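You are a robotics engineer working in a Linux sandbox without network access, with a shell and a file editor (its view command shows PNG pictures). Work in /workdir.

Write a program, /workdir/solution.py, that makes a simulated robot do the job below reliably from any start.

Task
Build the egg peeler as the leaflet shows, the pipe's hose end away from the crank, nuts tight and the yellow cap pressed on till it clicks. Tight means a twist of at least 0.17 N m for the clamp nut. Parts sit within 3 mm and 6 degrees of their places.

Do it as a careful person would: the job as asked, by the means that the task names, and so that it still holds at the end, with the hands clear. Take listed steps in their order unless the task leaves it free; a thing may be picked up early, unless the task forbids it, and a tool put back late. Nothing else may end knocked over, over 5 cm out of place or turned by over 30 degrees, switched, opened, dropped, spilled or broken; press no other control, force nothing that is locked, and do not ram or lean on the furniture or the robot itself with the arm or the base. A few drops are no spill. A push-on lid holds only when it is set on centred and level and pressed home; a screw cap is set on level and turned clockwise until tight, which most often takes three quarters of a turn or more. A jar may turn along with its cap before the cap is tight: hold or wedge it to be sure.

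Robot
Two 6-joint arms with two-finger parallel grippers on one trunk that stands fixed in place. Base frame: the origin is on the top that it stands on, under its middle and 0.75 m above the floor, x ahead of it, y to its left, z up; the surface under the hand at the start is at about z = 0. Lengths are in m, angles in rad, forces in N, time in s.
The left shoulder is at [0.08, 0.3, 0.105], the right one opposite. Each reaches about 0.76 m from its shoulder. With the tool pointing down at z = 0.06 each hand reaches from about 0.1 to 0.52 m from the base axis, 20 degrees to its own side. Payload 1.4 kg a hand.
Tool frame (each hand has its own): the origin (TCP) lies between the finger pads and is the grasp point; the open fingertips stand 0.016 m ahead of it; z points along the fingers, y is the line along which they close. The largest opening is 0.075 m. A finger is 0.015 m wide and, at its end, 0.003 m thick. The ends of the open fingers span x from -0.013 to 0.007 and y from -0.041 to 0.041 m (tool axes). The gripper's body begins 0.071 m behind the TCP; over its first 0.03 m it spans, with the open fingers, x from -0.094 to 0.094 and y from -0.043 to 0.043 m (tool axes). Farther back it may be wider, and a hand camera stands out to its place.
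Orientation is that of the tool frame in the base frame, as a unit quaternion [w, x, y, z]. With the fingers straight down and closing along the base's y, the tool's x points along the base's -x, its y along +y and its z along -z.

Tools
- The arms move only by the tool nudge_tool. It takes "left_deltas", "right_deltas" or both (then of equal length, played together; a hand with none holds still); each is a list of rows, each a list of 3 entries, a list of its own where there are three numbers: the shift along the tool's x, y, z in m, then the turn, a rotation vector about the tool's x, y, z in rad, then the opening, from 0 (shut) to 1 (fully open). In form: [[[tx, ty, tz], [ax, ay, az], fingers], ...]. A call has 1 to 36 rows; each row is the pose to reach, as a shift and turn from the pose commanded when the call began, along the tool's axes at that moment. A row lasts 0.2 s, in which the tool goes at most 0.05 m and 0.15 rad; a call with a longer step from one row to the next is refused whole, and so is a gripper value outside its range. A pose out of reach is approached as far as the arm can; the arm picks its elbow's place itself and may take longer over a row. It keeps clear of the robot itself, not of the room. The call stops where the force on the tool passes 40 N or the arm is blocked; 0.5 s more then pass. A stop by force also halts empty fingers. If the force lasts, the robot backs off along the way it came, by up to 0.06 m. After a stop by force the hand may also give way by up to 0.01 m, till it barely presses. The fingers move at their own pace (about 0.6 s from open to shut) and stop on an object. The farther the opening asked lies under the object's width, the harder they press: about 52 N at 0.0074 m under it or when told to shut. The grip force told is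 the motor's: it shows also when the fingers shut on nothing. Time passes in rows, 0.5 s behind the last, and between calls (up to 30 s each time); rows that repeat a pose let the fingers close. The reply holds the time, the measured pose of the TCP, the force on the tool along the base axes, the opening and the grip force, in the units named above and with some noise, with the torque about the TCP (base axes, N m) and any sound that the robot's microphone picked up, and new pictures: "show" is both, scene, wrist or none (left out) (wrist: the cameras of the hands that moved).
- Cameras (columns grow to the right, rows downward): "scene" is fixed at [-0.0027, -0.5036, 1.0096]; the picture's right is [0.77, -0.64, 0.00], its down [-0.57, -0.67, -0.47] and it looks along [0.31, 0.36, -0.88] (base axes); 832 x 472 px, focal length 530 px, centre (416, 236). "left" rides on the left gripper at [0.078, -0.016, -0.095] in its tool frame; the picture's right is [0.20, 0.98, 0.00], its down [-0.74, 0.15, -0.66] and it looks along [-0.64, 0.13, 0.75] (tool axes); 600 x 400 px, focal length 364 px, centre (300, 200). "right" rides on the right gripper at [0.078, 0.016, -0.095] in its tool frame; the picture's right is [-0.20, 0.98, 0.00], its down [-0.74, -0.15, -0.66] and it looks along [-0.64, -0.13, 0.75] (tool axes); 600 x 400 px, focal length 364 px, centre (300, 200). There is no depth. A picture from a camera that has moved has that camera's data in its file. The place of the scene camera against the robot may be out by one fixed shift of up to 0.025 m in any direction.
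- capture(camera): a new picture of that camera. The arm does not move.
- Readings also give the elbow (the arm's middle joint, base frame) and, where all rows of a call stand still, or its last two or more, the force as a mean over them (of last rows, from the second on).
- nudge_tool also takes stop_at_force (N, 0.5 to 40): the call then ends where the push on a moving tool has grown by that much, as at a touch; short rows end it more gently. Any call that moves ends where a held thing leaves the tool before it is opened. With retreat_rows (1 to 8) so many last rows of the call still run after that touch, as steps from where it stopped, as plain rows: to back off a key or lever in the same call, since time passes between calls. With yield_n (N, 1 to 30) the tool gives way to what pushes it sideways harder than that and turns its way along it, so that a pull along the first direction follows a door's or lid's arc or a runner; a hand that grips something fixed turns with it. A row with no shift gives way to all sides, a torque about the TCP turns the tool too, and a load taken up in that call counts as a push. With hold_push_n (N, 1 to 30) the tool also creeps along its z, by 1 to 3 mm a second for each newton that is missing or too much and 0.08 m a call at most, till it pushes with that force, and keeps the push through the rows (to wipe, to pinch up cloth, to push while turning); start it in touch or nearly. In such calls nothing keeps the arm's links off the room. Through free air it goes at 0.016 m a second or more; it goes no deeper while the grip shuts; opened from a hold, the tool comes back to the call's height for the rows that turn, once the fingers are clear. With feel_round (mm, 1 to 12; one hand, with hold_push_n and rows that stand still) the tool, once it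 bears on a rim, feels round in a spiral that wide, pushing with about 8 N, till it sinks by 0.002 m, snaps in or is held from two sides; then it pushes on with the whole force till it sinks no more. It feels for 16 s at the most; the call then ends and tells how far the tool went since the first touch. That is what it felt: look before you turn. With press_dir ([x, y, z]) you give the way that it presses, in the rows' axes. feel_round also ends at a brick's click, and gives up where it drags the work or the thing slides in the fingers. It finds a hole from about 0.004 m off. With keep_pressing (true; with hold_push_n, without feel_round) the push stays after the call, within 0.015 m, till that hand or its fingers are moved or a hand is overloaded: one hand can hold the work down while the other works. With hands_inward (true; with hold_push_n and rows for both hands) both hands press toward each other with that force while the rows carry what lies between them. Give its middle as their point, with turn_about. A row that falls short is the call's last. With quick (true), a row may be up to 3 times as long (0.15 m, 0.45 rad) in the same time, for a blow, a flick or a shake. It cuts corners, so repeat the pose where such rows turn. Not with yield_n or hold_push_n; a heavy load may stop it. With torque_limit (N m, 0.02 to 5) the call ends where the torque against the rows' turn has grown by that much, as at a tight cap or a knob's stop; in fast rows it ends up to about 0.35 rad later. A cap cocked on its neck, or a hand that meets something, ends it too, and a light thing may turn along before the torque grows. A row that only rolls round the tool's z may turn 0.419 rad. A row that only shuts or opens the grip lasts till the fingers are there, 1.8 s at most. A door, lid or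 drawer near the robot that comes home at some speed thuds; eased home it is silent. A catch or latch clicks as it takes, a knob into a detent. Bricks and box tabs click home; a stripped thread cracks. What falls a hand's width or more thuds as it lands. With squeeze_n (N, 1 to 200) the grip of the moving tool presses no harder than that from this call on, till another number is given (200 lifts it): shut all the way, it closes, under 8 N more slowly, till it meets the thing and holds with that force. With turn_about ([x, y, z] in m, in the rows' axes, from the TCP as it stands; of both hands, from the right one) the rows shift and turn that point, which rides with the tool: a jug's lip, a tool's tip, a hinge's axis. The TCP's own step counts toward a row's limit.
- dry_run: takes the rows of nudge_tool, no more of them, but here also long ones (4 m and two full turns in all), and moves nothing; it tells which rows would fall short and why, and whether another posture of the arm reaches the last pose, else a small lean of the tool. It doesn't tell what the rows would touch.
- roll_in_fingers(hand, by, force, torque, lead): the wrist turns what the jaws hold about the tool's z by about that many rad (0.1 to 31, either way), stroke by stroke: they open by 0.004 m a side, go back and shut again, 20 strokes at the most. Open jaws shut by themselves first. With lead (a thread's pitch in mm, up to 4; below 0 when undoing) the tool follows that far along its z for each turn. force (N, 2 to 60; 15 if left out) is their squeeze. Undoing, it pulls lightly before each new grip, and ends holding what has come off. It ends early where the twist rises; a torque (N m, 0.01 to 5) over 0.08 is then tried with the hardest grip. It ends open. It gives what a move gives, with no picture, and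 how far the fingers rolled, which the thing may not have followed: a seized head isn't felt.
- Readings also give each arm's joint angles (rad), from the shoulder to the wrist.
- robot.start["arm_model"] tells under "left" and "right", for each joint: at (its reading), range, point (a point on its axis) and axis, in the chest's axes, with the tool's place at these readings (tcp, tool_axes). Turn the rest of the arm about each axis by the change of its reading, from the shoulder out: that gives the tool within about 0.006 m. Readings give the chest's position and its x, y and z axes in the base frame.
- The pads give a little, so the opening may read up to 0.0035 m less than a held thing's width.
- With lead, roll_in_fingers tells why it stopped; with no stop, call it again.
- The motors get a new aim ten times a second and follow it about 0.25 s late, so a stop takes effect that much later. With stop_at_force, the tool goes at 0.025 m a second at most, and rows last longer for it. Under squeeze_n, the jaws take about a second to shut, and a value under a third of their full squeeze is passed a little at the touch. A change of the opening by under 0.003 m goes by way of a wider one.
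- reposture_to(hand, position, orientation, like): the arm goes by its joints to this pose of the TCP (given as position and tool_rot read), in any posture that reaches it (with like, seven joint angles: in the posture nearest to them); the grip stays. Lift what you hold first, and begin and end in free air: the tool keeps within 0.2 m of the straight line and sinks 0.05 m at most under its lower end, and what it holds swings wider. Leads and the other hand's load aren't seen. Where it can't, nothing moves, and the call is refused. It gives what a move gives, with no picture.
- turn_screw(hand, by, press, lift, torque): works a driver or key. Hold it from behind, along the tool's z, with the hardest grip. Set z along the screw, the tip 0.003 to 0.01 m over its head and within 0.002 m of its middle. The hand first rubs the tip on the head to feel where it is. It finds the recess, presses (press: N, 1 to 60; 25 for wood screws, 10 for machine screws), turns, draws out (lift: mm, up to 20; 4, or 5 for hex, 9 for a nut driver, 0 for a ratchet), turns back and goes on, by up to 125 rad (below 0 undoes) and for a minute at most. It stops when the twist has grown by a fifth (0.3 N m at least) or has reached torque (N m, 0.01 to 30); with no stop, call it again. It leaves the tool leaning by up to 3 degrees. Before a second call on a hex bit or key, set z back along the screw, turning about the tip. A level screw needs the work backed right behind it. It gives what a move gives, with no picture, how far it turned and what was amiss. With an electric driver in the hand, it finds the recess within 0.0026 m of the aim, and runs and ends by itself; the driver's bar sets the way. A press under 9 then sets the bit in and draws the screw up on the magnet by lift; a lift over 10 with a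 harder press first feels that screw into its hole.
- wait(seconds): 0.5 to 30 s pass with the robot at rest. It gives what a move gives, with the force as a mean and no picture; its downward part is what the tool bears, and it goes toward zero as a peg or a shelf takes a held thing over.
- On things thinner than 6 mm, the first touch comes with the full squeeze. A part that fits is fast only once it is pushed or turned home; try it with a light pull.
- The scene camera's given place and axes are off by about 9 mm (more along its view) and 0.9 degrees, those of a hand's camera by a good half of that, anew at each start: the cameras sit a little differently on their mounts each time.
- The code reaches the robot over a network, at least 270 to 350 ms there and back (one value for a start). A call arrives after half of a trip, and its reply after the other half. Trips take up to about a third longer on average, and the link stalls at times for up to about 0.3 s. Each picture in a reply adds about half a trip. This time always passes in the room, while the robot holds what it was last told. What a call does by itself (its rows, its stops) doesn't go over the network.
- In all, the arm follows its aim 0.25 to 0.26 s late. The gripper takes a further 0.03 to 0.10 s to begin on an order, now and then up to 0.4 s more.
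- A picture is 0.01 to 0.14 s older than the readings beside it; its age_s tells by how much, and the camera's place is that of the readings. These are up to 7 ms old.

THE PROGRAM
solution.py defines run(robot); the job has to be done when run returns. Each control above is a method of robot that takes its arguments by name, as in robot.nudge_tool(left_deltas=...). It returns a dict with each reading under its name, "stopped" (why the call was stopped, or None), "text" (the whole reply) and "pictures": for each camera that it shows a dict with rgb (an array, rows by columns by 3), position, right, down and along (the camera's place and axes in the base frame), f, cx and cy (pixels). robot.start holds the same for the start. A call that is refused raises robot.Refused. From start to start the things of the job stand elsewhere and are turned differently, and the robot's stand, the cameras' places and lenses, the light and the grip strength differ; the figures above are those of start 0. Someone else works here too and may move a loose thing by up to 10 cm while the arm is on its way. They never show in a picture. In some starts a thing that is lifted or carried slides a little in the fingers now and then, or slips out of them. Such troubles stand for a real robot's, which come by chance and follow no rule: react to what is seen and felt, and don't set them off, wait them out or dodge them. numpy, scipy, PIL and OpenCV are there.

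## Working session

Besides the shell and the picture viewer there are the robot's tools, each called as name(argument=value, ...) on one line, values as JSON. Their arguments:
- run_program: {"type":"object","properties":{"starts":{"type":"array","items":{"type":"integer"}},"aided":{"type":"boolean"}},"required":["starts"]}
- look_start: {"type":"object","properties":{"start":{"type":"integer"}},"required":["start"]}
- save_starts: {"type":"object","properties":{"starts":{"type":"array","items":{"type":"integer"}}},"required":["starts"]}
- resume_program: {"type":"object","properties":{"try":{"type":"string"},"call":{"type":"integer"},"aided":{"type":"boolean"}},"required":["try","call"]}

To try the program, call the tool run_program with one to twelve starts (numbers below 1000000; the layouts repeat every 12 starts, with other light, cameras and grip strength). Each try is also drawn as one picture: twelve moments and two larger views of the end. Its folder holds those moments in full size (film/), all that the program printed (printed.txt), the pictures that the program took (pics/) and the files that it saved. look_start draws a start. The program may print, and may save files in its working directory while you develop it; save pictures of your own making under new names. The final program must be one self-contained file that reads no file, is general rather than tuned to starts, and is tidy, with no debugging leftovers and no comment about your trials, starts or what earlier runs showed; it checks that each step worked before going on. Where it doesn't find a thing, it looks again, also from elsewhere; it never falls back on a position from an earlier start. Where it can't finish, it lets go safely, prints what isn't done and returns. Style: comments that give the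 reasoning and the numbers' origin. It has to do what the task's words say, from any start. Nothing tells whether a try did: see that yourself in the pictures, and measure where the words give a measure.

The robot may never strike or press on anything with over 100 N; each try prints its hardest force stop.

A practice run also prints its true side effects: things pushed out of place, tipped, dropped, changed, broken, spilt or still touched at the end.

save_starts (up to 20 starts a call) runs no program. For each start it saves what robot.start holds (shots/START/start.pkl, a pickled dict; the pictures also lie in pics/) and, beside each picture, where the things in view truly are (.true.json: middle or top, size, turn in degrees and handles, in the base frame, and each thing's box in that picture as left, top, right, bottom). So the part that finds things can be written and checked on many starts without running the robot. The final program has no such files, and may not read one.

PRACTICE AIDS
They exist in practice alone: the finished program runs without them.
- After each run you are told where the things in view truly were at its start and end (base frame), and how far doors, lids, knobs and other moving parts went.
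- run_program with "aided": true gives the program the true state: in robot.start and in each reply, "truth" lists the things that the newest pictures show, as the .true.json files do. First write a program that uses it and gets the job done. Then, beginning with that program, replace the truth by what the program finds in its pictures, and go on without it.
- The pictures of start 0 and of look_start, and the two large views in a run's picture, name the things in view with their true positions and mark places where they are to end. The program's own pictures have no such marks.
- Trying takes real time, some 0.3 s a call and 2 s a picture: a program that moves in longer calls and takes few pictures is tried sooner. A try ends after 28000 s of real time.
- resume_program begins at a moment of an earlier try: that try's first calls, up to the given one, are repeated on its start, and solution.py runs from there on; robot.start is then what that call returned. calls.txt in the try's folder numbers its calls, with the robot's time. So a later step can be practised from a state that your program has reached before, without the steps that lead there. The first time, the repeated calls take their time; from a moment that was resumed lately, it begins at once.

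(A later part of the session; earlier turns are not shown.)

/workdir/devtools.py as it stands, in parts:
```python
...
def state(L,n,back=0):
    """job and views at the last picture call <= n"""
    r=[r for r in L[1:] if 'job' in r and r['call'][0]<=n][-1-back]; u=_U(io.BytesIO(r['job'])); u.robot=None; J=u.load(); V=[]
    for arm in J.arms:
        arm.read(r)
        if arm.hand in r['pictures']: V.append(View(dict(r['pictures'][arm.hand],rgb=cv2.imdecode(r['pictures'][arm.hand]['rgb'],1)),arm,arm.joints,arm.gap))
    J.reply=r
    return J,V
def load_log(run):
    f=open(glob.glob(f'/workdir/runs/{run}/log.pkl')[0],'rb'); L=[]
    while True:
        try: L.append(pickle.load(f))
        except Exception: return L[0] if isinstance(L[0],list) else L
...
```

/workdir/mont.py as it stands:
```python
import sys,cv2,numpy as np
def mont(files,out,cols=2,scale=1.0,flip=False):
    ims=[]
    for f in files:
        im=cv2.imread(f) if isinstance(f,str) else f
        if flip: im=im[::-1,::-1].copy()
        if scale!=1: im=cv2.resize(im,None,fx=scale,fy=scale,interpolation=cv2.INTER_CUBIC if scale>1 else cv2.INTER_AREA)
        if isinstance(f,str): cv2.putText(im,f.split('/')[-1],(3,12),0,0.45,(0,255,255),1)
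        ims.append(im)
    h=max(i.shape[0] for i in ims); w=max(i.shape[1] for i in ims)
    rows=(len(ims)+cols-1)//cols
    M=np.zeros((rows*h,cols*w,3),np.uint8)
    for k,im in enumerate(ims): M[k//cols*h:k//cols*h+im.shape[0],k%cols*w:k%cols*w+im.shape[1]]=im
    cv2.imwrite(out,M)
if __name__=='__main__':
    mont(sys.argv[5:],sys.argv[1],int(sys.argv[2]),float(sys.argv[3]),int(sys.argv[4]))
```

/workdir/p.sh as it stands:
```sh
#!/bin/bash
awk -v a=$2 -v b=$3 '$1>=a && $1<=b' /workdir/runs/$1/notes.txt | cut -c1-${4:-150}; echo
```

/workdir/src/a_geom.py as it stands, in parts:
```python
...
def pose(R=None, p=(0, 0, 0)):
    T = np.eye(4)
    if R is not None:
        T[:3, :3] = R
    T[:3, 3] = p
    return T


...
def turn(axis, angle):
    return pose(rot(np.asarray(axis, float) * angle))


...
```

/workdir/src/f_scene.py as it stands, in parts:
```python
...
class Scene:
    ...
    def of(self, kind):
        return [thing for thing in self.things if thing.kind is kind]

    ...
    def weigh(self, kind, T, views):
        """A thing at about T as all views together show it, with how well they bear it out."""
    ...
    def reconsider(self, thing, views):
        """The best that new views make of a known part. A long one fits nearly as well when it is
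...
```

```bash
cd /workdir; sed -n 60,170p src/b_models.py
```

```text
def roller_shape(driven):
    """Its origin is in the middle of the rubber; the gears are toward +x."""
    solids = [shaft(12, (-73, 73)), shaft(13, (98.2, 106), False),
              shaft(4, (-99.5, 117.6 if driven else 98.2), False)]
    return Shape(solids + [shaft(8.5, (117.6, 127.5), False)] * driven)


def pipe_shape():
    """Its origin is midway between the collars; the hose end is toward -x."""
    return Shape([shaft(6, (-112.1, 93.6)), shaft(6.65, (-123.7, -112.1), False)]
                 + [shaft(9.2, (78 * s - 1.2, 78 * s + 1.2)) for s in BOTH])


def ring_shape(radius, height, hole):
    return Shape([post(0, 0, radius, (-height / 2, height / 2))],
                 [bore(0, 0, s * height / 2, hole) for s in BOTH])


def wheel_shape():
    """Its origin is on its axis, 10 mm over its underside; the handle is toward +x."""
    return Shape([post(0, 0, 40, (-10, -2)), post(0, 0, 11.9, (-2, 12)),
                  post(31, 0, 6.75, (-2, 30), False)], [bore(0, 0, z, 5.15) for z in (-10, 12)])


def cap_shape():
    return Shape([post(0, 0, 9.9, (-8, 5))], [bore(0, 0, -8, 5)])


TRAY_RIM = Shape([box((152, 160), (-125, 125), (8, 29))])


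def tray_shape(fittings):
    return Shape([box((-160, 160), (-125, 125), (0, 8)), *TRAY_RIM.solids, *fittings])


def cradles():
    places = [(x, y, 11) for x in (-11, 44) for y in (-73, 97)] + [(101, y, 13) for y in (-73, 50)]
    return [box((x - w, x + w), (y - 4, y + 4), (8, 30), False) for x, y, w in places]


def pegs():
    return ([post(-133, y, 2.5, (8, 17), False) for y in (-90, -30, 30, 90)]
            + [post(-12, 80, 4, (8, 19), False), post(69, -74, 4, (8, 19), False)]
            + [box((x - 8.5, x + 8.5), (y - 4.5, y + 4.5), (8, 20), False) for x in (55, 110) for y in (4, 96)])


def leaflet_shape():
    """An A3 sheet on a stand, leaning back by 29 degrees; the origin is under its lower edge."""
    return Shape([hull([(x + back, y, z) for x, z in ((0, 2), (147, 267)) for back in (0, 2) for y in (-210, 210)])])


class Kind:
    """A kind of thing. `ups` are the directions of its own that can point up when it lies loose;
    `spin` is the axis about which it is round, `flips` those of half turns that leave it alike.
    `facing` marks furnishings, which are set up with their front toward the robot. A `weight` (N)
    is given where it is enough to pull the arm down."""

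    def __init__(self, name, shape, colour, count=1, ups=(EZ,), spin=None, flips=(), facing=False, weight=0.0):
        self.name, self.shape, self.colour, self.count = name, shape, colour, count
        self.spin, self.facing, self.weight = spin, facing, weight
        self.twins = [np.eye(4)] + [turn(axis, np.pi) for axis in flips]
        self.radius = np.linalg.norm(shape.corners, axis=1).max()
        self.long = np.ptp(shape.corners[:, 0]) > 0.13  # a hand that holds it sees only one of its ends
        self.rests = [pose(swing(up, EZ), (0, 0, -(shape.corners @ unit(up)).min())) for up in ups]

    def nearest(self, T, other):
        """Of the poses that look just like T, the one that is turned least against `other`."""
        options = [T @ twin for twin in self.twins]
        if self.spin is not None:
            options = [pose(swing(other[:3, :3] @ self.spin, A[:3, :3] @ self.spin) @ other[:3, :3], A[:3, 3])
                       for A in options]
        return max(options, key=lambda A: np.trace(A[:3, :3].T @ other[:3, :3]))

    def lengthwise_as(self, T, other, point):
        """T, for a long thing shifted along itself till that point is as far along it as in `other`."""
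        return T @ shift(self.long * apply(inv(T), point)[0] - self.long * apply(inv(other), point)[0])

    def rest_like(self, T):
        """The way of lying that T comes nearest to."""
        return min(self.rests, key=lambda rest: min(self.apart(turn(EZ, angle) @ pose(rest[:3, :3]), pose(T[:3, :3]))
                                                    for angle in np.arange(0, 360, 30) * DEG))

    def apart(self, T, other):
        """About how far the points of this kind of thing lie apart in two poses."""
        step = gap_between(self.nearest(T, other), other)
        return np.linalg.norm(step[:3]) + self.radius * np.linalg.norm(step[3:])


FRAME = Kind("frame", frame_shape(), "green")
PAN = Kind("shell pan", pan_shape(), "yellow", 1, (EZ, -EZ, EY), flips=[EZ], weight=0.4)
BLOCK = Kind("bearing block", block_shape(), "pale", 2, (EZ, -EZ, EX), flips=[EZ])
DRIVE = Kind("drive roller", roller_shape(True), "orange", spin=EX, weight=1.45)
IDLER = Kind("idle roller", roller_shape(False), "blue", spin=EX, weight=1.4)
CLAMP = Kind("bearing clamp", clamp_shape(), "pale", 2, (EZ, EX - 0.13 * EZ), flips=[EZ])
NUT = Kind("clamp nut", ring_shape(11.4, 14, 3.1), "dark", 4, (EZ, EX), EZ, [EX])
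GUARD = Kind("side guard", Shape([box((-68.6, 68.6), (-1.9, 1.9), (-20.8, 20.8))]), "red", 2,
             (EZ, EY), flips=[EX, EY, EZ])
SPACER = Kind("spacer", ring_shape(11, 26, 5.4), "pale", 1, (EZ, EX), EZ, [EX])
WHEEL = Kind("crank wheel", wheel_shape(), "teal", 1, (EZ, -EZ - 0.41 * EX))
CAP = Kind("spindle cap", cap_shape(), "yellow", 1, (EZ, EX), EZ)
PIPE = Kind("spray pipe", pipe_shape(), "copper", spin=EX, weight=0.4)
PARTS = (PAN, BLOCK, DRIVE, IDLER, CLAMP, NUT, GUARD, SPACER, WHEEL, CAP, PIPE)
TRAY = Kind("tray", tray_shape([]), "wood", 2, facing=True)
FITTED_TRAYS = {"left": tray_shape(cradles()), "right": tray_shape(pegs())}
LEAFLET = Kind("leaflet", leaflet_shape(), "pale", facing=True)
WALL = Shape([box((188, 230), (-700, 700), (0, 500))])  # behind the leaflet, in its axes

# Where the long parts lie on the trays while they are in their cradles and holders (mm).
CRADLED = {DRIVE: [(-11, 12, 26)], IDLER: [(44, 12.5, 26)], PIPE: [(101, -12.7, 28)],
           GUARD: [(55, 50, 31), (110, 50, 31)]}
```

```bash
cd /workdir; ./p.sh 035_start13 764 798 150; cat show.py; python show.py -s 1.0 -c 2 035_start13:770 774 785 797
```

```text
768 2201  study crank wheel ['r', 'r'] 0.80 [-0.2 -1.3 2.3 -0.0 0.6 -0.9] [281, 284]
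770 2206  see crank wheel right 0.81 1.00 [0.6 1.3 -1.4 0.0 0.0 0.1] [0.0 0.0 0.0]
770 2206 PICK crank wheel right 0.37 [412.2 -430.6 17.8] [-0.6 -0.2 15.2] [-0.6 -1.6 -9.8] False
773 2211  see crank wheel right 0.76 0.94 [-0.2 0.0 -0.5 0.0 0.0 0.1] [0.0 0.0 0.0]
777 2217  gap 22.40 23.80 off [-0.2 -0.4 1.3 0.0 -0.0 -0.1]
781 2230   load 0.60 0.73 [0.6 0.1 -0.1 0.0 -0.3 0.0] [0.0 0.0 0.0]
783 2234   frame 0.58 0.26 [-0.3 0.7 0.2 -0.1 -0.1 0.1]
785 2238   load 0.58 0.73 [-0.0 0.0 0.1 0.0 -0.1 0.0] [0.0 0.0 0.0]
785 2238   frame 0.69 0.03 [0.4 -0.1 -0.2 0.0 -0.1 0.0]
786 2240   off [-0.0 -0.4 0.3 -0.4 0.1 -0.1]
792 2251  down [0.2 -2.6 -2.0 -0.4 0.1 0.2] [-0.1 -0.4 2.1] 
793 2252   load 0.59 0.68 [-0.0 0.0 0.1 0.0 -0.0 -0.0] [0.0 0.0 0.0]
797 2258   frame 0.75 0.03 [-0.5 -0.6 -0.3 0.0 0.0 0.0]
797 2258  seated crank wheel 0.62 0.89 [0.3 -0.4 -1.6 0.1 0.1 0.6]
797 2258 STAGE 8 done rss 596

from devtools import *
import mont
# usage: show.py [-s scale] [-c cols] [-z x0,y0,x1,y1] run:call ...   draws the believed scene over the pictures
a=sys.argv[1:]; opt={'-s':'1','-c':'2','-z':'0,0,600,400','-d':'1'}
while a[0] in opt: opt[a[0]]=a[1]; a=a[2:]
s=float(opt['-s']); x0,y0,x1,y1=(int(int(v)*s) for v in opt['-z'].split(',')); Ls={}; ims=[]
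for x in a:
    if ':' in x: run,x=x.split(':')
    if run not in Ls: Ls[run]=load_log(run)
    L=Ls[run]; J,V=state(L,int(x)); n=J.reply['call'][0]
    later=[r for r in L[1:] if 'job' in r and r['call'][0]>n]
    for v in V:
        items=[(J.scene.assembly(),J.scene.frame.pose)]+[(t.shape,t.pose) for t in J.scene.things if t.kind in (*PARTS,TRAY) and t.seat is None and not t.held]+v.arm.held(v)
        im=draw(v,[],s,0.8)
        if opt['-d']=='1':
            for sh,T in items:
                E,_=v.edges_of(sh,T,[it for it in items[1:] if it[0] is not sh],2500)
                col=(0,255,255) if v.arm.load and sh is v.arm.load.shape else (255,0,255)
                for u in (v.pixels(apply(T,E[:,:3]))+0.5)*s-0.5: cv2.circle(im,tuple(int(x) for x in np.round(u*16)),7,col,-1,cv2.LINE_AA,4)
        im=im[y0:y1,x0:x1].copy(); cv2.putText(im,f'{run[-7:]}:{n}{v.arm.hand[0]}',(3,14),0,0.5,(0,255,0),1); ims.append(im)
mont.mont(ims,'v/a.png',int(opt['-c']))
```

```bash
cd /workdir; sed -n 1,250p src/c_vision.py
```

```text
# ---------------------------------------------------------------- the gripper as the camera sees it

# Corners of one finger's outline in the tool frame (mm), with y counted from its pad.
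FINGER_OUTLINE = np.array([(-52.7, 2.27, -37.45), (-7.04, -0.39, 13.75), (4.67, 0.19, 16.38),
                           (5.92, 2.58, 16.25), (6.21, 7.4, -11.79), (6.36, 22.69, -48.73)])
FINGER_TIP = [(-7, 0, 14), (5, 0, 16.3), (-7, 2.6, 14), (6, 2.6, 16.3),
              (-30, 0, -12), (6.2, 0, -12), (-30, 7.4, -12), (6.2, 7.4, -12)]
FINGER_ROOT = FINGER_TIP[4:] + [(-82, 0, -70), (6.4, 0, -70), (-82, 22, -70), (6.4, 32, -70)]
FINGER = {side: Shape([hull(np.array(corners) * [1, side, 1]) for corners in (FINGER_TIP, FINGER_ROOT)])
          for side in BOTH}


def fingers_at(tool, gap):
    return [(FINGER[side], tool @ shift(y=side * gap / 2)) for side in BOTH]


class FingerOutline:
    """The edges of the open fingers that stand out against any background."""

    def __init__(self, gap):
        corners = [(FINGER_OUTLINE * [1, side, 1]) * MM + [0, side * gap / 2, 0] for side in BOTH]
        self.edges = np.vstack([line_points(a, b) for row in corners for a, b in zip(row, row[1:])])

    def outline(self, eye):
        return self.edges

    def hides(self, X, eye):
        return np.zeros(len(X), bool)


# ---------------------------------------------------------------- pictures

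# Colours as (hue, spread of hue, least saturation). Hue and saturation are the angle and the
# length of (log red/green, log blue/green), which do not depend on the brightness.
HUES = {"green": (-140, 28, 0.18), "yellow": (-80, 15, 0.42), "orange": (-46, 14, 0.68),
        "copper": (-44, 18, 0.55), "blue": (128, 28, 0.25), "red": (-6, 22, 0.35),
        "teal": (174, 22, 0.16), "wood": (-52, 16, 0.3)}


def ramp(x, low, high):
    return np.clip((x - low) / (high - low), 0, 1)


def gradients(image):
    """Gradients of brightness and of two colour differences, relative to the local brightness."""
    image = cv2.GaussianBlur(image, (0, 0), 0.7)
    grey = image.mean(axis=2)
    layers = np.dstack([grey, image[..., 0] - image[..., 1], image[..., 2] - image[..., 1]])
    level = 32 * (cv2.GaussianBlur(grey, (0, 0), 6) + 30)[..., None]  # 32: the Scharr kernel's gain
    return cv2.Scharr(layers, -1, 1, 0) / level, cv2.Scharr(layers, -1, 0, 1) / level


def edge_maps(gx, gy, spread):
    """For eight directions, how clearly (0 to 1) an edge facing that way lies near each pixel."""
    xx, xy, yy = (gx ** 2).sum(2), (gx * gy).sum(2), (gy ** 2).sum(2)
    maps = []
    for angle in np.arange(8) * np.pi / 8:
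        c, s = np.float32([np.cos(angle), np.sin(angle)])
        along = np.maximum(xx * c * c + 2 * xy * c * s + yy * s * s, 0)
        power = along * (along / (xx + yy + 1e-9)) ** 6
        near = cv2.dilate(power / (power + 0.035 ** 2), np.ones((spread, spread), np.uint8))
        maps.append(cv2.GaussianBlur(near, (0, 0), spread / 3))
    return np.array(maps)


def direction_bin(normal):
    return np.round(np.arctan2(normal[..., 1], normal[..., 0]) * 8 / np.pi).astype(int) % 8


class View:
    """A picture of a hand camera, with the joint angles and the opening that it was taken at."""

    def __init__(self, picture, arm, joints, gap):
        self.arm, self.joints, self.gap = arm, joints, gap
        self.focal = picture["f"]
        self.centre = np.array([picture["cx"], picture["cy"]]) - 0.5
        image = picture["rgb"].astype(np.float32)
        self.height, self.width = image.shape[:2]
        # The table fills much of every picture and is grey: it gives the white balance.
        sample = image[::4, ::4].reshape(-1, 3) + 1
        grey = sample.mean(axis=1)
        plain = (np.ptp(sample, axis=1) < 0.25 * grey) & (grey > 50)
        if plain.sum() > 200:
            image /= np.median(sample[plain] / grey[plain, None], axis=0)
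        self.image = image
        self.gx, self.gy = gradients(image)
        self.refresh()

    def refresh(self):
        """Take the camera's place from the arm's present calibration."""
        self.tool = self.arm.true_tool(self.joints)
        self.pose = self.tool @ self.arm.mount
        self.eye = self.pose[:3, 3]
        self.fingers = fingers_at(self.tool, self.gap)

    def local(self, X):
        return (X - self.eye) @ self.pose[:3, :3]

    def pixels(self, X):
        X = self.local(X)
        return self.centre + self.focal * X[..., :2] / np.maximum(X[..., 2:], 1e-3)

    def at_height(self, T, z):
        """T, moved along the line of sight to that height."""
        sight = T[:3, 3] - self.eye
        return shift(*sight * (z - T[2, 3]) / sight[2]) @ T

    def errors(self, T):
        """The variance that the errors of the arm and of the models add to a pose fitted here. What
        rests on a thing's apparent size, its distance and its tilt toward the camera, suffers most."""
        sight = T[:3, 3] - self.eye
        along = np.outer(unit(sight), unit(sight))
        return block_diag((1.2 * MM) ** 2 * np.eye(3) + 0.02 ** 2 * np.outer(sight, sight),
                          (0.4 * DEG) ** 2 * np.eye(3) + (1.5 * DEG) ** 2 * (np.eye(3) - along))

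    def frames(self, X):
        """Whether points fall into the picture; its lowest tenth shows the gripper's body."""
        u, v = np.moveaxis(self.pixels(X), -1, 0)
        return (u > 3) & (u < self.width - 4) & (v > 3) & (v < 0.9 * self.height)

    def shows(self, X, hiders=()):
        clear = self.frames(X)
        for shape, T in [*self.fingers, *hiders]:
            if clear.any():
                back = inv(T)
                clear[clear] = ~shape.hides(apply(back, X[clear]), apply(back, self.eye), 0.7 * MM)
        return clear

    def edges_of(self, shape, T, hiders=(), most=1200):
        """The shape's edge points that are in sight, and their share of those facing the camera."""
        eye = apply(inv(T), self.eye)
        edges = shape.outline(eye)
        framed = self.frames(apply(T, edges[:, :3]))
        edges = thinned(edges[framed], most)
        edges = edges[~shape.hides(edges[:, :3], eye)]
        clear = self.shows(apply(T, edges[:, :3]), hiders)
        return edges[clear], framed.mean() * clear.sum() / max(len(edges), 1)

    def normals(self, X, tangents):
        """In the picture: unit normals of edges, and how little each edge is foreshortened."""
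        X, tangents = self.local(X), tangents @ self.pose[:3, :3]
        along = tangents[:, :2] - X[:, :2] / X[:, 2:] * tangents[:, 2:]
        length = np.linalg.norm(along, axis=1) + 1e-9
        return np.c_[-along[:, 1], along[:, 0]] / length[:, None], np.minimum(length, 1)

    def crossings(self, uv, normal, reach):
        """Edges met along each normal: their offsets in pixels and their clearness, 0 to 1."""
        steps = np.arange(-reach, reach + 0.01, 0.5)
        us, vs = (np.float32(uv[:, [k]] + normal[:, [k]] * steps) for k in (0, 1))
        gx, gy = (cv2.remap(g, us, vs, cv2.INTER_LINEAR) for g in (self.gx, self.gy))
        along = ((gx * normal[:, 0, None, None] + gy * normal[:, 1, None, None]) ** 2).sum(2)
        g = np.sqrt(along) * (along / ((gx ** 2 + gy ** 2).sum(2) + 1e-9)) ** 2
        before, g, after = g[:, :-2], g[:, 1:-1], g[:, 2:]
        peak = (g > before) & (g >= after)
        vertex = (before - after) / np.minimum(before - 2 * g + after, -1e-9)
        return steps[1:-1] + 0.25 * np.where(peak, vertex, 0), peak * g ** 2 / (g ** 2 + 0.03 ** 2)

    def colour_at(self, X, colour):
        uv = np.round(self.pixels(X)).astype(int)
        return likeness(self.image[uv[:, 1], uv[:, 0]], colour)


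def likeness(rgb, colour):
    """How well, from 0 to 1, pixels agree with a named colour."""
    a, b = (np.log((rgb[..., k] + 8) / (rgb[..., 1] + 8)) for k in (0, 2))
    saturation, grey = np.hypot(a, b), rgb.mean(axis=-1)
    if colour == "pale":
        return ramp(saturation, 0.36, 0.24) * ramp(grey, 35, 85)
    if colour == "dark":
        return ramp(saturation, 0.3, 0.18) * ramp(grey, 150, 100)
    hue, spread, least = HUES[colour]
    off = np.abs(wrap(np.arctan2(b, a) - hue * DEG)) / DEG
    return ramp(off, 1.4 * spread, spread) * ramp(saturation, 0.8 * least, least)


# ---------------------------------------------------------------- fitting a model to a picture

Match = namedtuple("Match", "pose score share certainty")


def leeway(level_mm, up_mm, tilt_deg, yaw_deg):
    """A prior on a pose, as the inverse of its variances."""
    return np.diag(1 / np.r_[np.array([level_mm, level_mm, up_mm]) * MM,
                             np.array([tilt_deg, tilt_deg, yaw_deg]) * DEG] ** 2)


def fit(view, shape, T, prior, blurs=(4, 2.5, 1.5, 0.8), hiders=(), expected=None):
    """Move a model until its edges lie on the picture's. Each edge point is drawn to the edges
    within about `blur` pixels; narrowing that step by step sheds the wrong ones."""
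    expected = T if expected is None else expected
    for blur in blurs:
        edges, share = view.edges_of(shape, T, hiders)
        if len(edges) < 10:
            return Match(T, 0.0, 0.0, np.zeros((6, 6)))
        X = apply(T, edges[:, :3])
        start = view.pixels(X)
        normal, length = view.normals(X, edges[:, 3:] @ T[:3, :3].T)
        offsets, clearness = view.crossings(start, normal, np.ceil(2.5 * blur + 1))
        for _ in range(4):
            X = apply(T, edges[:, :3])
            moved = ((view.pixels(X) - start) * normal).sum(1)
            pull = clearness * np.exp(-0.5 * ((offsets - moved[:, None]) / blur) ** 2)
            total = pull.sum(1) + 1e-9
            error = (pull * offsets).sum(1) / total - moved
            weight = total / (total + 0.15) * length * pull.max(1) / (2 * blur) ** 2
            local = view.local(X)
            slope = np.c_[normal, -(normal * local[:, :2]).sum(1) / local[:, 2]]
            slope = slope * view.focal / local[:, 2:] @ view.pose[:3, :3].T
            J = np.c_[slope, np.cross(X - T[:3, 3], slope)]
            certainty = (J * weight[:, None]).T @ J
            T = nudged(T, np.linalg.solve(certainty + prior,
                                          J.T @ (weight * error) + prior @ gap_between(expected, T)))
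    return Match(T, (pull.max(1) * length).sum() / length.sum(), share, certainty)


def slid(view, shape, T, reach, hiders=()):
    """T, shifted across the line of sight by up to `reach` to where most of its edges find one."""
    edges, _ = view.edges_of(shape, T, hiders, 400)
    if len(edges) < 10:
        return T
    X = apply(T, edges[:, :3])
    uv, depth = view.pixels(X), view.local(X)[:, 2].mean()
    normal, length = view.normals(X, edges[:, 3:] @ T[:3, :3].T)
    n = int(np.ceil(reach * view.focal / depth))
    low = np.maximum(uv.min(0).astype(int) - n - 4, 0)
    window = np.s_[low[1]:int(uv[:, 1].max()) + n + 5, low[0]:int(uv[:, 0].max()) + n + 5]
    maps = np.pad(edge_maps(view.gx[window], view.gy[window], 3), ((0, 0), (n, n), (n, n)),
                  constant_values=0.2)
    total = np.zeros((2 * n + 1, 2 * n + 1))
    for (u, v), k, weight in zip(np.round(uv - low).astype(int), direction_bin(normal), length):
        total += weight * maps[k, v:v + 2 * n + 1, u:u + 2 * n + 1]
    row, column = np.unravel_index(total.argmax(), total.shape)
    return shift(*view.pose[:3, :2] @ np.array([column - n, row - n]) * depth / view.focal) @ T


def measure_mount(view):
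    """Where the camera sits on the gripper, from the outline of the open fingers."""
    outline = FingerOutline(view.gap)
    X = apply(view.tool, outline.edges[:, :3])
    inside = view.frames(X)
    X = X[inside]
    normal, _ = view.normals(X, outline.edges[inside, 3:] @ view.tool[:3, :3].T)
    maps = edge_maps(view.gx, view.gy, 3)
    shifts = np.array(list(itertools.product(np.arange(-18, 18.1, 1.5), repeat=3))) * MM
    uv = np.round(view.pixels(X[::2] + shifts[:, None])).astype(int)
    uv = np.clip(uv, 0, [view.width - 1, view.height - 1])
    best = shifts[maps[direction_bin(normal[::2]), uv[..., 1], uv[..., 0]].mean(1).argmax()]
    view.fingers = []
```

View /workdir/v/a.png

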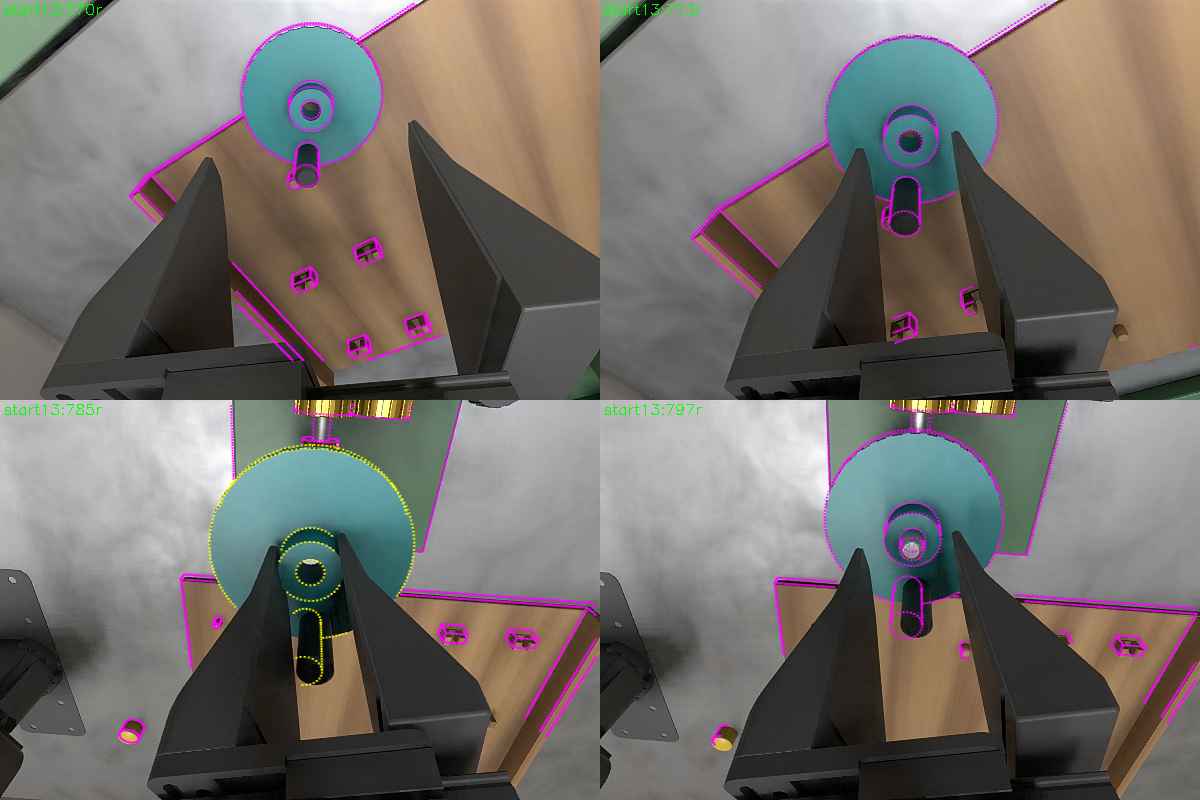

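```bash
cd /workdir; sed -n '/^class Scene/,$p' src/f_scene.py | sed -n 28,220p; python - <<'EOF'
from devtools import *
for run,a,b in (('035_start19',43,55),('034_start12',30,43)):
    L=load_log(run)
    for n in (a-5,a,b):
        J,V=state(L,n); p=J.scene.of(PAN)
        print(run,n,[((t.place/MM).round(0),t.pose[:3,2].round(2),round(t.belief,2)) for t in p],[((t.place/MM).round(0),t.pose[:3,2].round(2)) for t in J.scene.mirages])
    print([t for r in L[1:] if r['call'][0]<=b for t in r.get('truth',[]) if 'pan' in t['name']][-1])
EOF
```

```text
    def move_frame(self, T):
        self.frame.pose = T
        for thing in self.fitted:
            thing.pose = T @ thing.seat

    def bodies(self, without=()):
        return (ROBOT_PARTS + [(WALL, leaflet.pose) for leaflet in self.of(LEAFLET)]
                + [(thing.shape, thing.pose) for thing in self.things if thing not in without and not thing.held])

    def hiders(self, view, T, radius, without=()):
        """The bodies that may stand between the camera and something at T."""
        sight = T[:3, 3] - view.eye
        kept = []
        for shape, where in self.bodies(without):
            to = apply(where, shape.corners.mean(0)) - view.eye
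            off = to - sight * np.clip(to @ sight / (sight @ sight), 0, 1)
            if np.linalg.norm(off) < radius + shape.radius and shape is not WALL:
                kept.append((shape, where))
        return kept

    def under(self, place):
        """The tray or the frame whose plate lies under a place, if any does."""
        return next((thing for kind, top in PLATES.items() for thing in self.of(kind)
                     if kind.shape.depth(apply(inv(thing.pose), [[*place[:2], thing.place[2] + top - MM]]))[0] > 0), None)

    def ground(self, place):
        support = self.under(place)
        return PLATES[support.kind] if support else 0.0

    def at_rest(self, kind, T):
        """How a part comes to rest that is let go on the ground at T, flat or leaning a little."""
        rest = kind.rest_like(T)
        up = rest[2, :3] if kind.spin is None or abs(rest[2, :3] @ kind.spin) > 0.9 else T[2, :3]
        up = up * np.sign(up @ T[2, :3])
        return pose(swing(T[:3, :3] @ up, EZ) @ T[:3, :3], (*T[:2, 3], self.ground(T[:2, 3]) + rest[2, 3]))

    def first_fit(self, view, kind, T):
        """Bring a rough find down to its ground and fit it; parts also lean on edges and pegs."""
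        if kind in PARTS:
            T = view.at_height(T, T[2, 3] + self.ground(T[:2, 3]))
            hiders = self.hiders(view, T, kind.radius, self.of(TRAY))
            return rate(view, kind, T, hiders, (3, 2, 1.3, 0.8), leeway(8, 3, 12, 10))
        return rate(view, kind, T, ROBOT_PARTS, (8, 5, 3, 1.5, 0.8), leeway(25, 1, 0.3, 8))

    def weigh(self, kind, T, views):
        """A thing at about T as all views together show it, with how well they bear it out."""
        total, information, pull = 0, leeway(20, 5, 15, 15), np.zeros(6)
        weight = 0.35 if kind.radius < 0.03 else 0.1  # a small shape fits by chance more easily
        body = apply(T, kind.shape.body)
        worths = [view.shows(body).mean() ** 2 * min(1, (0.4 / np.linalg.norm(T[:3, 3] - view.eye)) ** 3)
                  for view in views]
        for k in np.argsort(worths)[::-1][:min(5, np.count_nonzero(worths))]:
            view = views[k]
            hiders = self.hiders(view, T, kind.radius, self.of(TRAY)) if kind in PARTS else ROBOT_PARTS
            match = rate(view, kind, T, hiders, (4, 2.2, 1.2, 0.8), leeway(4, 3, 5, 4))
            worth = match.share ** 2 * min(1, (0.4 / np.linalg.norm(T[:3, 3] - view.eye)) ** 3)
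            total, weight = total + worth * match.score, weight + worth
            if match.score > 0.4:
                known = np.linalg.inv(np.linalg.inv(match.certainty + leeway(40, 40, 60, 60)) + view.errors(T))
                information, pull = information + known, pull + known @ gap_between(match.pose, T)
        T = nudged(T, np.linalg.solve(information, pull))
        return Thing(kind, T if kind in PARTS else laid_flat(T), total / weight)

    def refit(self, view, thing, reach, prior):
        """A known thing as one picture shows it, up to `reach` from where it was."""
        hiders = self.hiders(view, thing.pose, thing.kind.radius, [thing] + self.of(TRAY))
        starts = thing.pose, view.at_height(slid(view, thing.shape, thing.pose, reach, hiders), thing.place[2])
        return max((rate(view, thing.kind, T, hiders, (6, 4, 2.5, 1.5, 0.8), prior) for T in starts),
                   key=lambda match: match.score)

    def reconsider(self, thing, views):
        """The best that new views make of a known part. A long one fits nearly as well when it is
        shifted along itself, and a small round one when it is tipped, so these are tried too."""
        kind, others = thing.kind, copy.copy(self)
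        others.things = [other for other in self.things if other is not thing]

        def best(guesses):
            found = [others.weigh(kind, T, views) for T in guesses]
            return max(found, key=lambda new: new.belief + 0.015 * (new is found[0]) - (not others.has_room(new)))

        T = best([thing.pose] + [self.refit(view, thing, 0.03, leeway(6, 1, 4, 8)).pose for view in views]).pose
        guesses = [T @ shift(x * MM) for x in (-13, -6, 6, 13)] * bool(kind.long)
        if kind.radius < 0.03:
            tips = [(0, 0), *itertools.product(np.arange(0, 360, 45) * DEG, (35 * DEG, 90 * DEG))]
            guesses = [shift(*T[:3, 3]) @ turn(EZ, angle) @ turn(EY, tip) for angle, tip in tips]
        found = best([T] + guesses)
        level = pose(self.at_rest(kind, found.pose)[:3, :3], found.place)
        if kind.apart(level, found.pose) < 2 * MM:  # no more than pictures err by
            found.pose = level
        return found

    def follow_trays(self, views):
        """A tray that has been pushed is moved in the scene too, with what lies on it."""
        for tray in self.of(TRAY):
            match = max((self.first_fit(view, TRAY, tray.pose) for view in views),
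                        key=lambda match: match.score * match.share)
            if match.share < 0.3 or TRAY.apart(match.pose, tray.pose) < 5 * MM:
                continue
            moved = self.weigh(TRAY, match.pose, views)
            note("  tray", moved.belief, gap_between(moved.pose, tray.pose) * U)
            if moved.belief > 0.48 and TRAY.apart(moved.pose, tray.pose) > 6 * MM:
                push = moved.pose @ inv(tray.pose)
                for thing in [thing for thing in self.things if self.under(thing.place) is tray]:
                    thing.pose = push @ thing.pose

    def is_unexplained(self, view, kind, T):
        """Whether a picture shows other than known things where it has a rough find."""
        hiders = self.hiders(view, T, kind.radius, self.of(TRAY))
        return view.shows(apply(T, kind.shape.body), hiders).mean() > 0.35

    def candidates(self, kind, rest, views, overheads):
        rough = sorted(((score, T, overhead.view) for overhead in overheads
                        for score, T in overhead.search(kind, rest) if score > 0.28), key=lambda entry: -entry[0])
        rough = ((T, view) for _, T, view in rough if self.is_unexplained(view, kind, T))
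        tried, found = [], []
        for T, view in itertools.islice(rough, 10 + 8 * kind.count):
            if any(kind.apart(T, other) < 9 * MM for other in tried):
                continue
            match = self.first_fit(view, kind, T)
            if match.score > 0.33 and self.has_room(Thing(kind, match.pose)):
                found.append(self.weigh(kind, match.pose, views))
                tried += [T, found[-1].pose] * bool(match.score > 0.6)
        if kind is LEAFLET and found:  # its long edges fit as well when it is taken too far to one side
            T = max(found, key=lambda thing: thing.belief).pose
            found += [self.weigh(kind, T @ shift(y=y), views) for y in np.arange(-0.3, 0.31, 0.02)]
        return found

    def cradled(self, kind, views):
        places = [tray.pose @ shift(*np.array(place) * MM) @ turn(EZ, side * np.pi / 2)
                  for tray in self.of(TRAY) for place in CRADLED.get(kind, ()) for side in BOTH]
        return [self.weigh(kind, T, views) for T in places]

    def doubts(self, thing):
        return sum(other.kind is thing.kind and thing.overlaps(other) for other in self.mirages)

    def admit(self, found, least):
        for thing in sorted(found, key=lambda thing: -thing.belief):
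            if thing.belief > least + 0.13 * self.doubts(thing) and self.missing([thing.kind]) and self.has_room(thing):
                if thing.kind is TRAY:
                    thing.shape = FITTED_TRAYS["left" if thing.place[1] > 0 else "right"]
                self.things.append(thing)

    def find(self, kinds, views, overheads, least):
        """Add what is missing of these kinds and is borne out at least that well. Large things
        come first, so that none of their features is taken for a small thing, and the usual way
        of lying before the others."""
        doubtful = []
        for kind in sorted(self.missing(kinds), key=lambda kind: -kind.radius):
            found = self.cradled(kind, views)
            self.admit(found, max(least, CERTAIN))
            for rest in range(len(kind.rests)):
                if self.missing([kind]):
                    found += self.candidates(kind, rest, views, overheads)
                    self.admit(found, max(least, CERTAIN))
            doubtful += found
        self.admit(doubtful, least)

    def has_room(self, thing):
        if thing.kind in PARTS and any(np.mean(TRAY_RIM.depth(apply(inv(tray.pose) @ thing.pose, thing.shape.body))
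                                               > -2 * MM) > 0.45 for tray in self.of(TRAY)):
            return False
        solid = [other for other in self.things if other.kind is not TRAY or thing.kind is TRAY]
        return not any(thing.overlaps(other) for other in solid if not other.held)


def rate(view, kind, T, hiders, blurs, prior):
    """Fit a model and mark it down for as much of it as has the wrong colour."""
    match = fit(view, kind.shape, T, prior, blurs, hiders)
    body = apply(match.pose, kind.shape.body)
    body = body[view.shows(body, hiders)]
    colour = view.colour_at(body, kind.colour).mean() if len(body) > 2 else 0.5
    return match._replace(score=match.score * (0.4 + 0.6 * ramp(colour, 0, 0.6)))


CERTAIN = 0.56
035_start19 38 [(array([190., 463.,  17.]), array([ 0.11, -0.04, -0.99]), np.float64(0.62))] []
035_start19 43 [(array([190., 463.,  17.]), array([ 0.11, -0.04, -0.99]), np.float64(0.62))] []
035_start19 55 [(array([191., 460.,  19.]), array([-0.07, -0.03,  1.  ]), np.float64(0.65))] []
{'name': 'shell pan', 'centre': [0.19, 0.46, 0.02], 'size': [0.144, 0.054, 0.028], 'yaw': 48.0, 'tilt': 5, 'foot_top_z': [0.0, 0.04]}
034_start12 25 [(array([112., 476.,  13.]), array([ 0.  , -0.11, -0.99]), np.float64(0.71))] []
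034_start12 30 [(array([112., 476.,  13.]), array([ 0.  , -0.11, -0.99]), np.float64(0.71))] []
034_start12 43 [(array([116., 477.,  13.]), array([ 0., -0.,  1.]), np.float64(0.72))] []
{'name': 'shell pan', 'centre': [0.114, 0.478, 0.014], 'size': [0.144, 0.054, 0.028], 'yaw': -31.0, 'tilt': 0, 'foot_top_z': [0.0, 0.028]}
```

```bash
cd /workdir; python - <<'EOF'
from devtools import *
for run,a in (('035_start19',41),('034_start12',28),('035_start19',53),('034_start12',41)):
    L=load_log(run); J,V=state(L,a); J2,V2=state(L,a,1); views=V+V2; th=J.scene.of(PAN)[0]
    o=copy.copy(J.scene); o.things=[t for t in o.things if t is not th]
    T=J.scene.reconsider(th,views).pose
    print(run,a,T[2,2].round(2),[round(o.weigh(PAN,o.weigh(PAN,A,views).pose,views).belief,3) for A in (T,T@turn(EX,np.pi))])
EOF
```

```text
035_start19 41 -0.99 [np.float64(0.666), np.float64(0.61)]
034_start12 28 -1.0 [np.float64(0.767), np.float64(0.63)]
035_start19 53 1.0 [np.float64(0.643), np.float64(0.749)]
034_start12 41 1.0 [np.float64(0.638), np.float64(0.771)]
```

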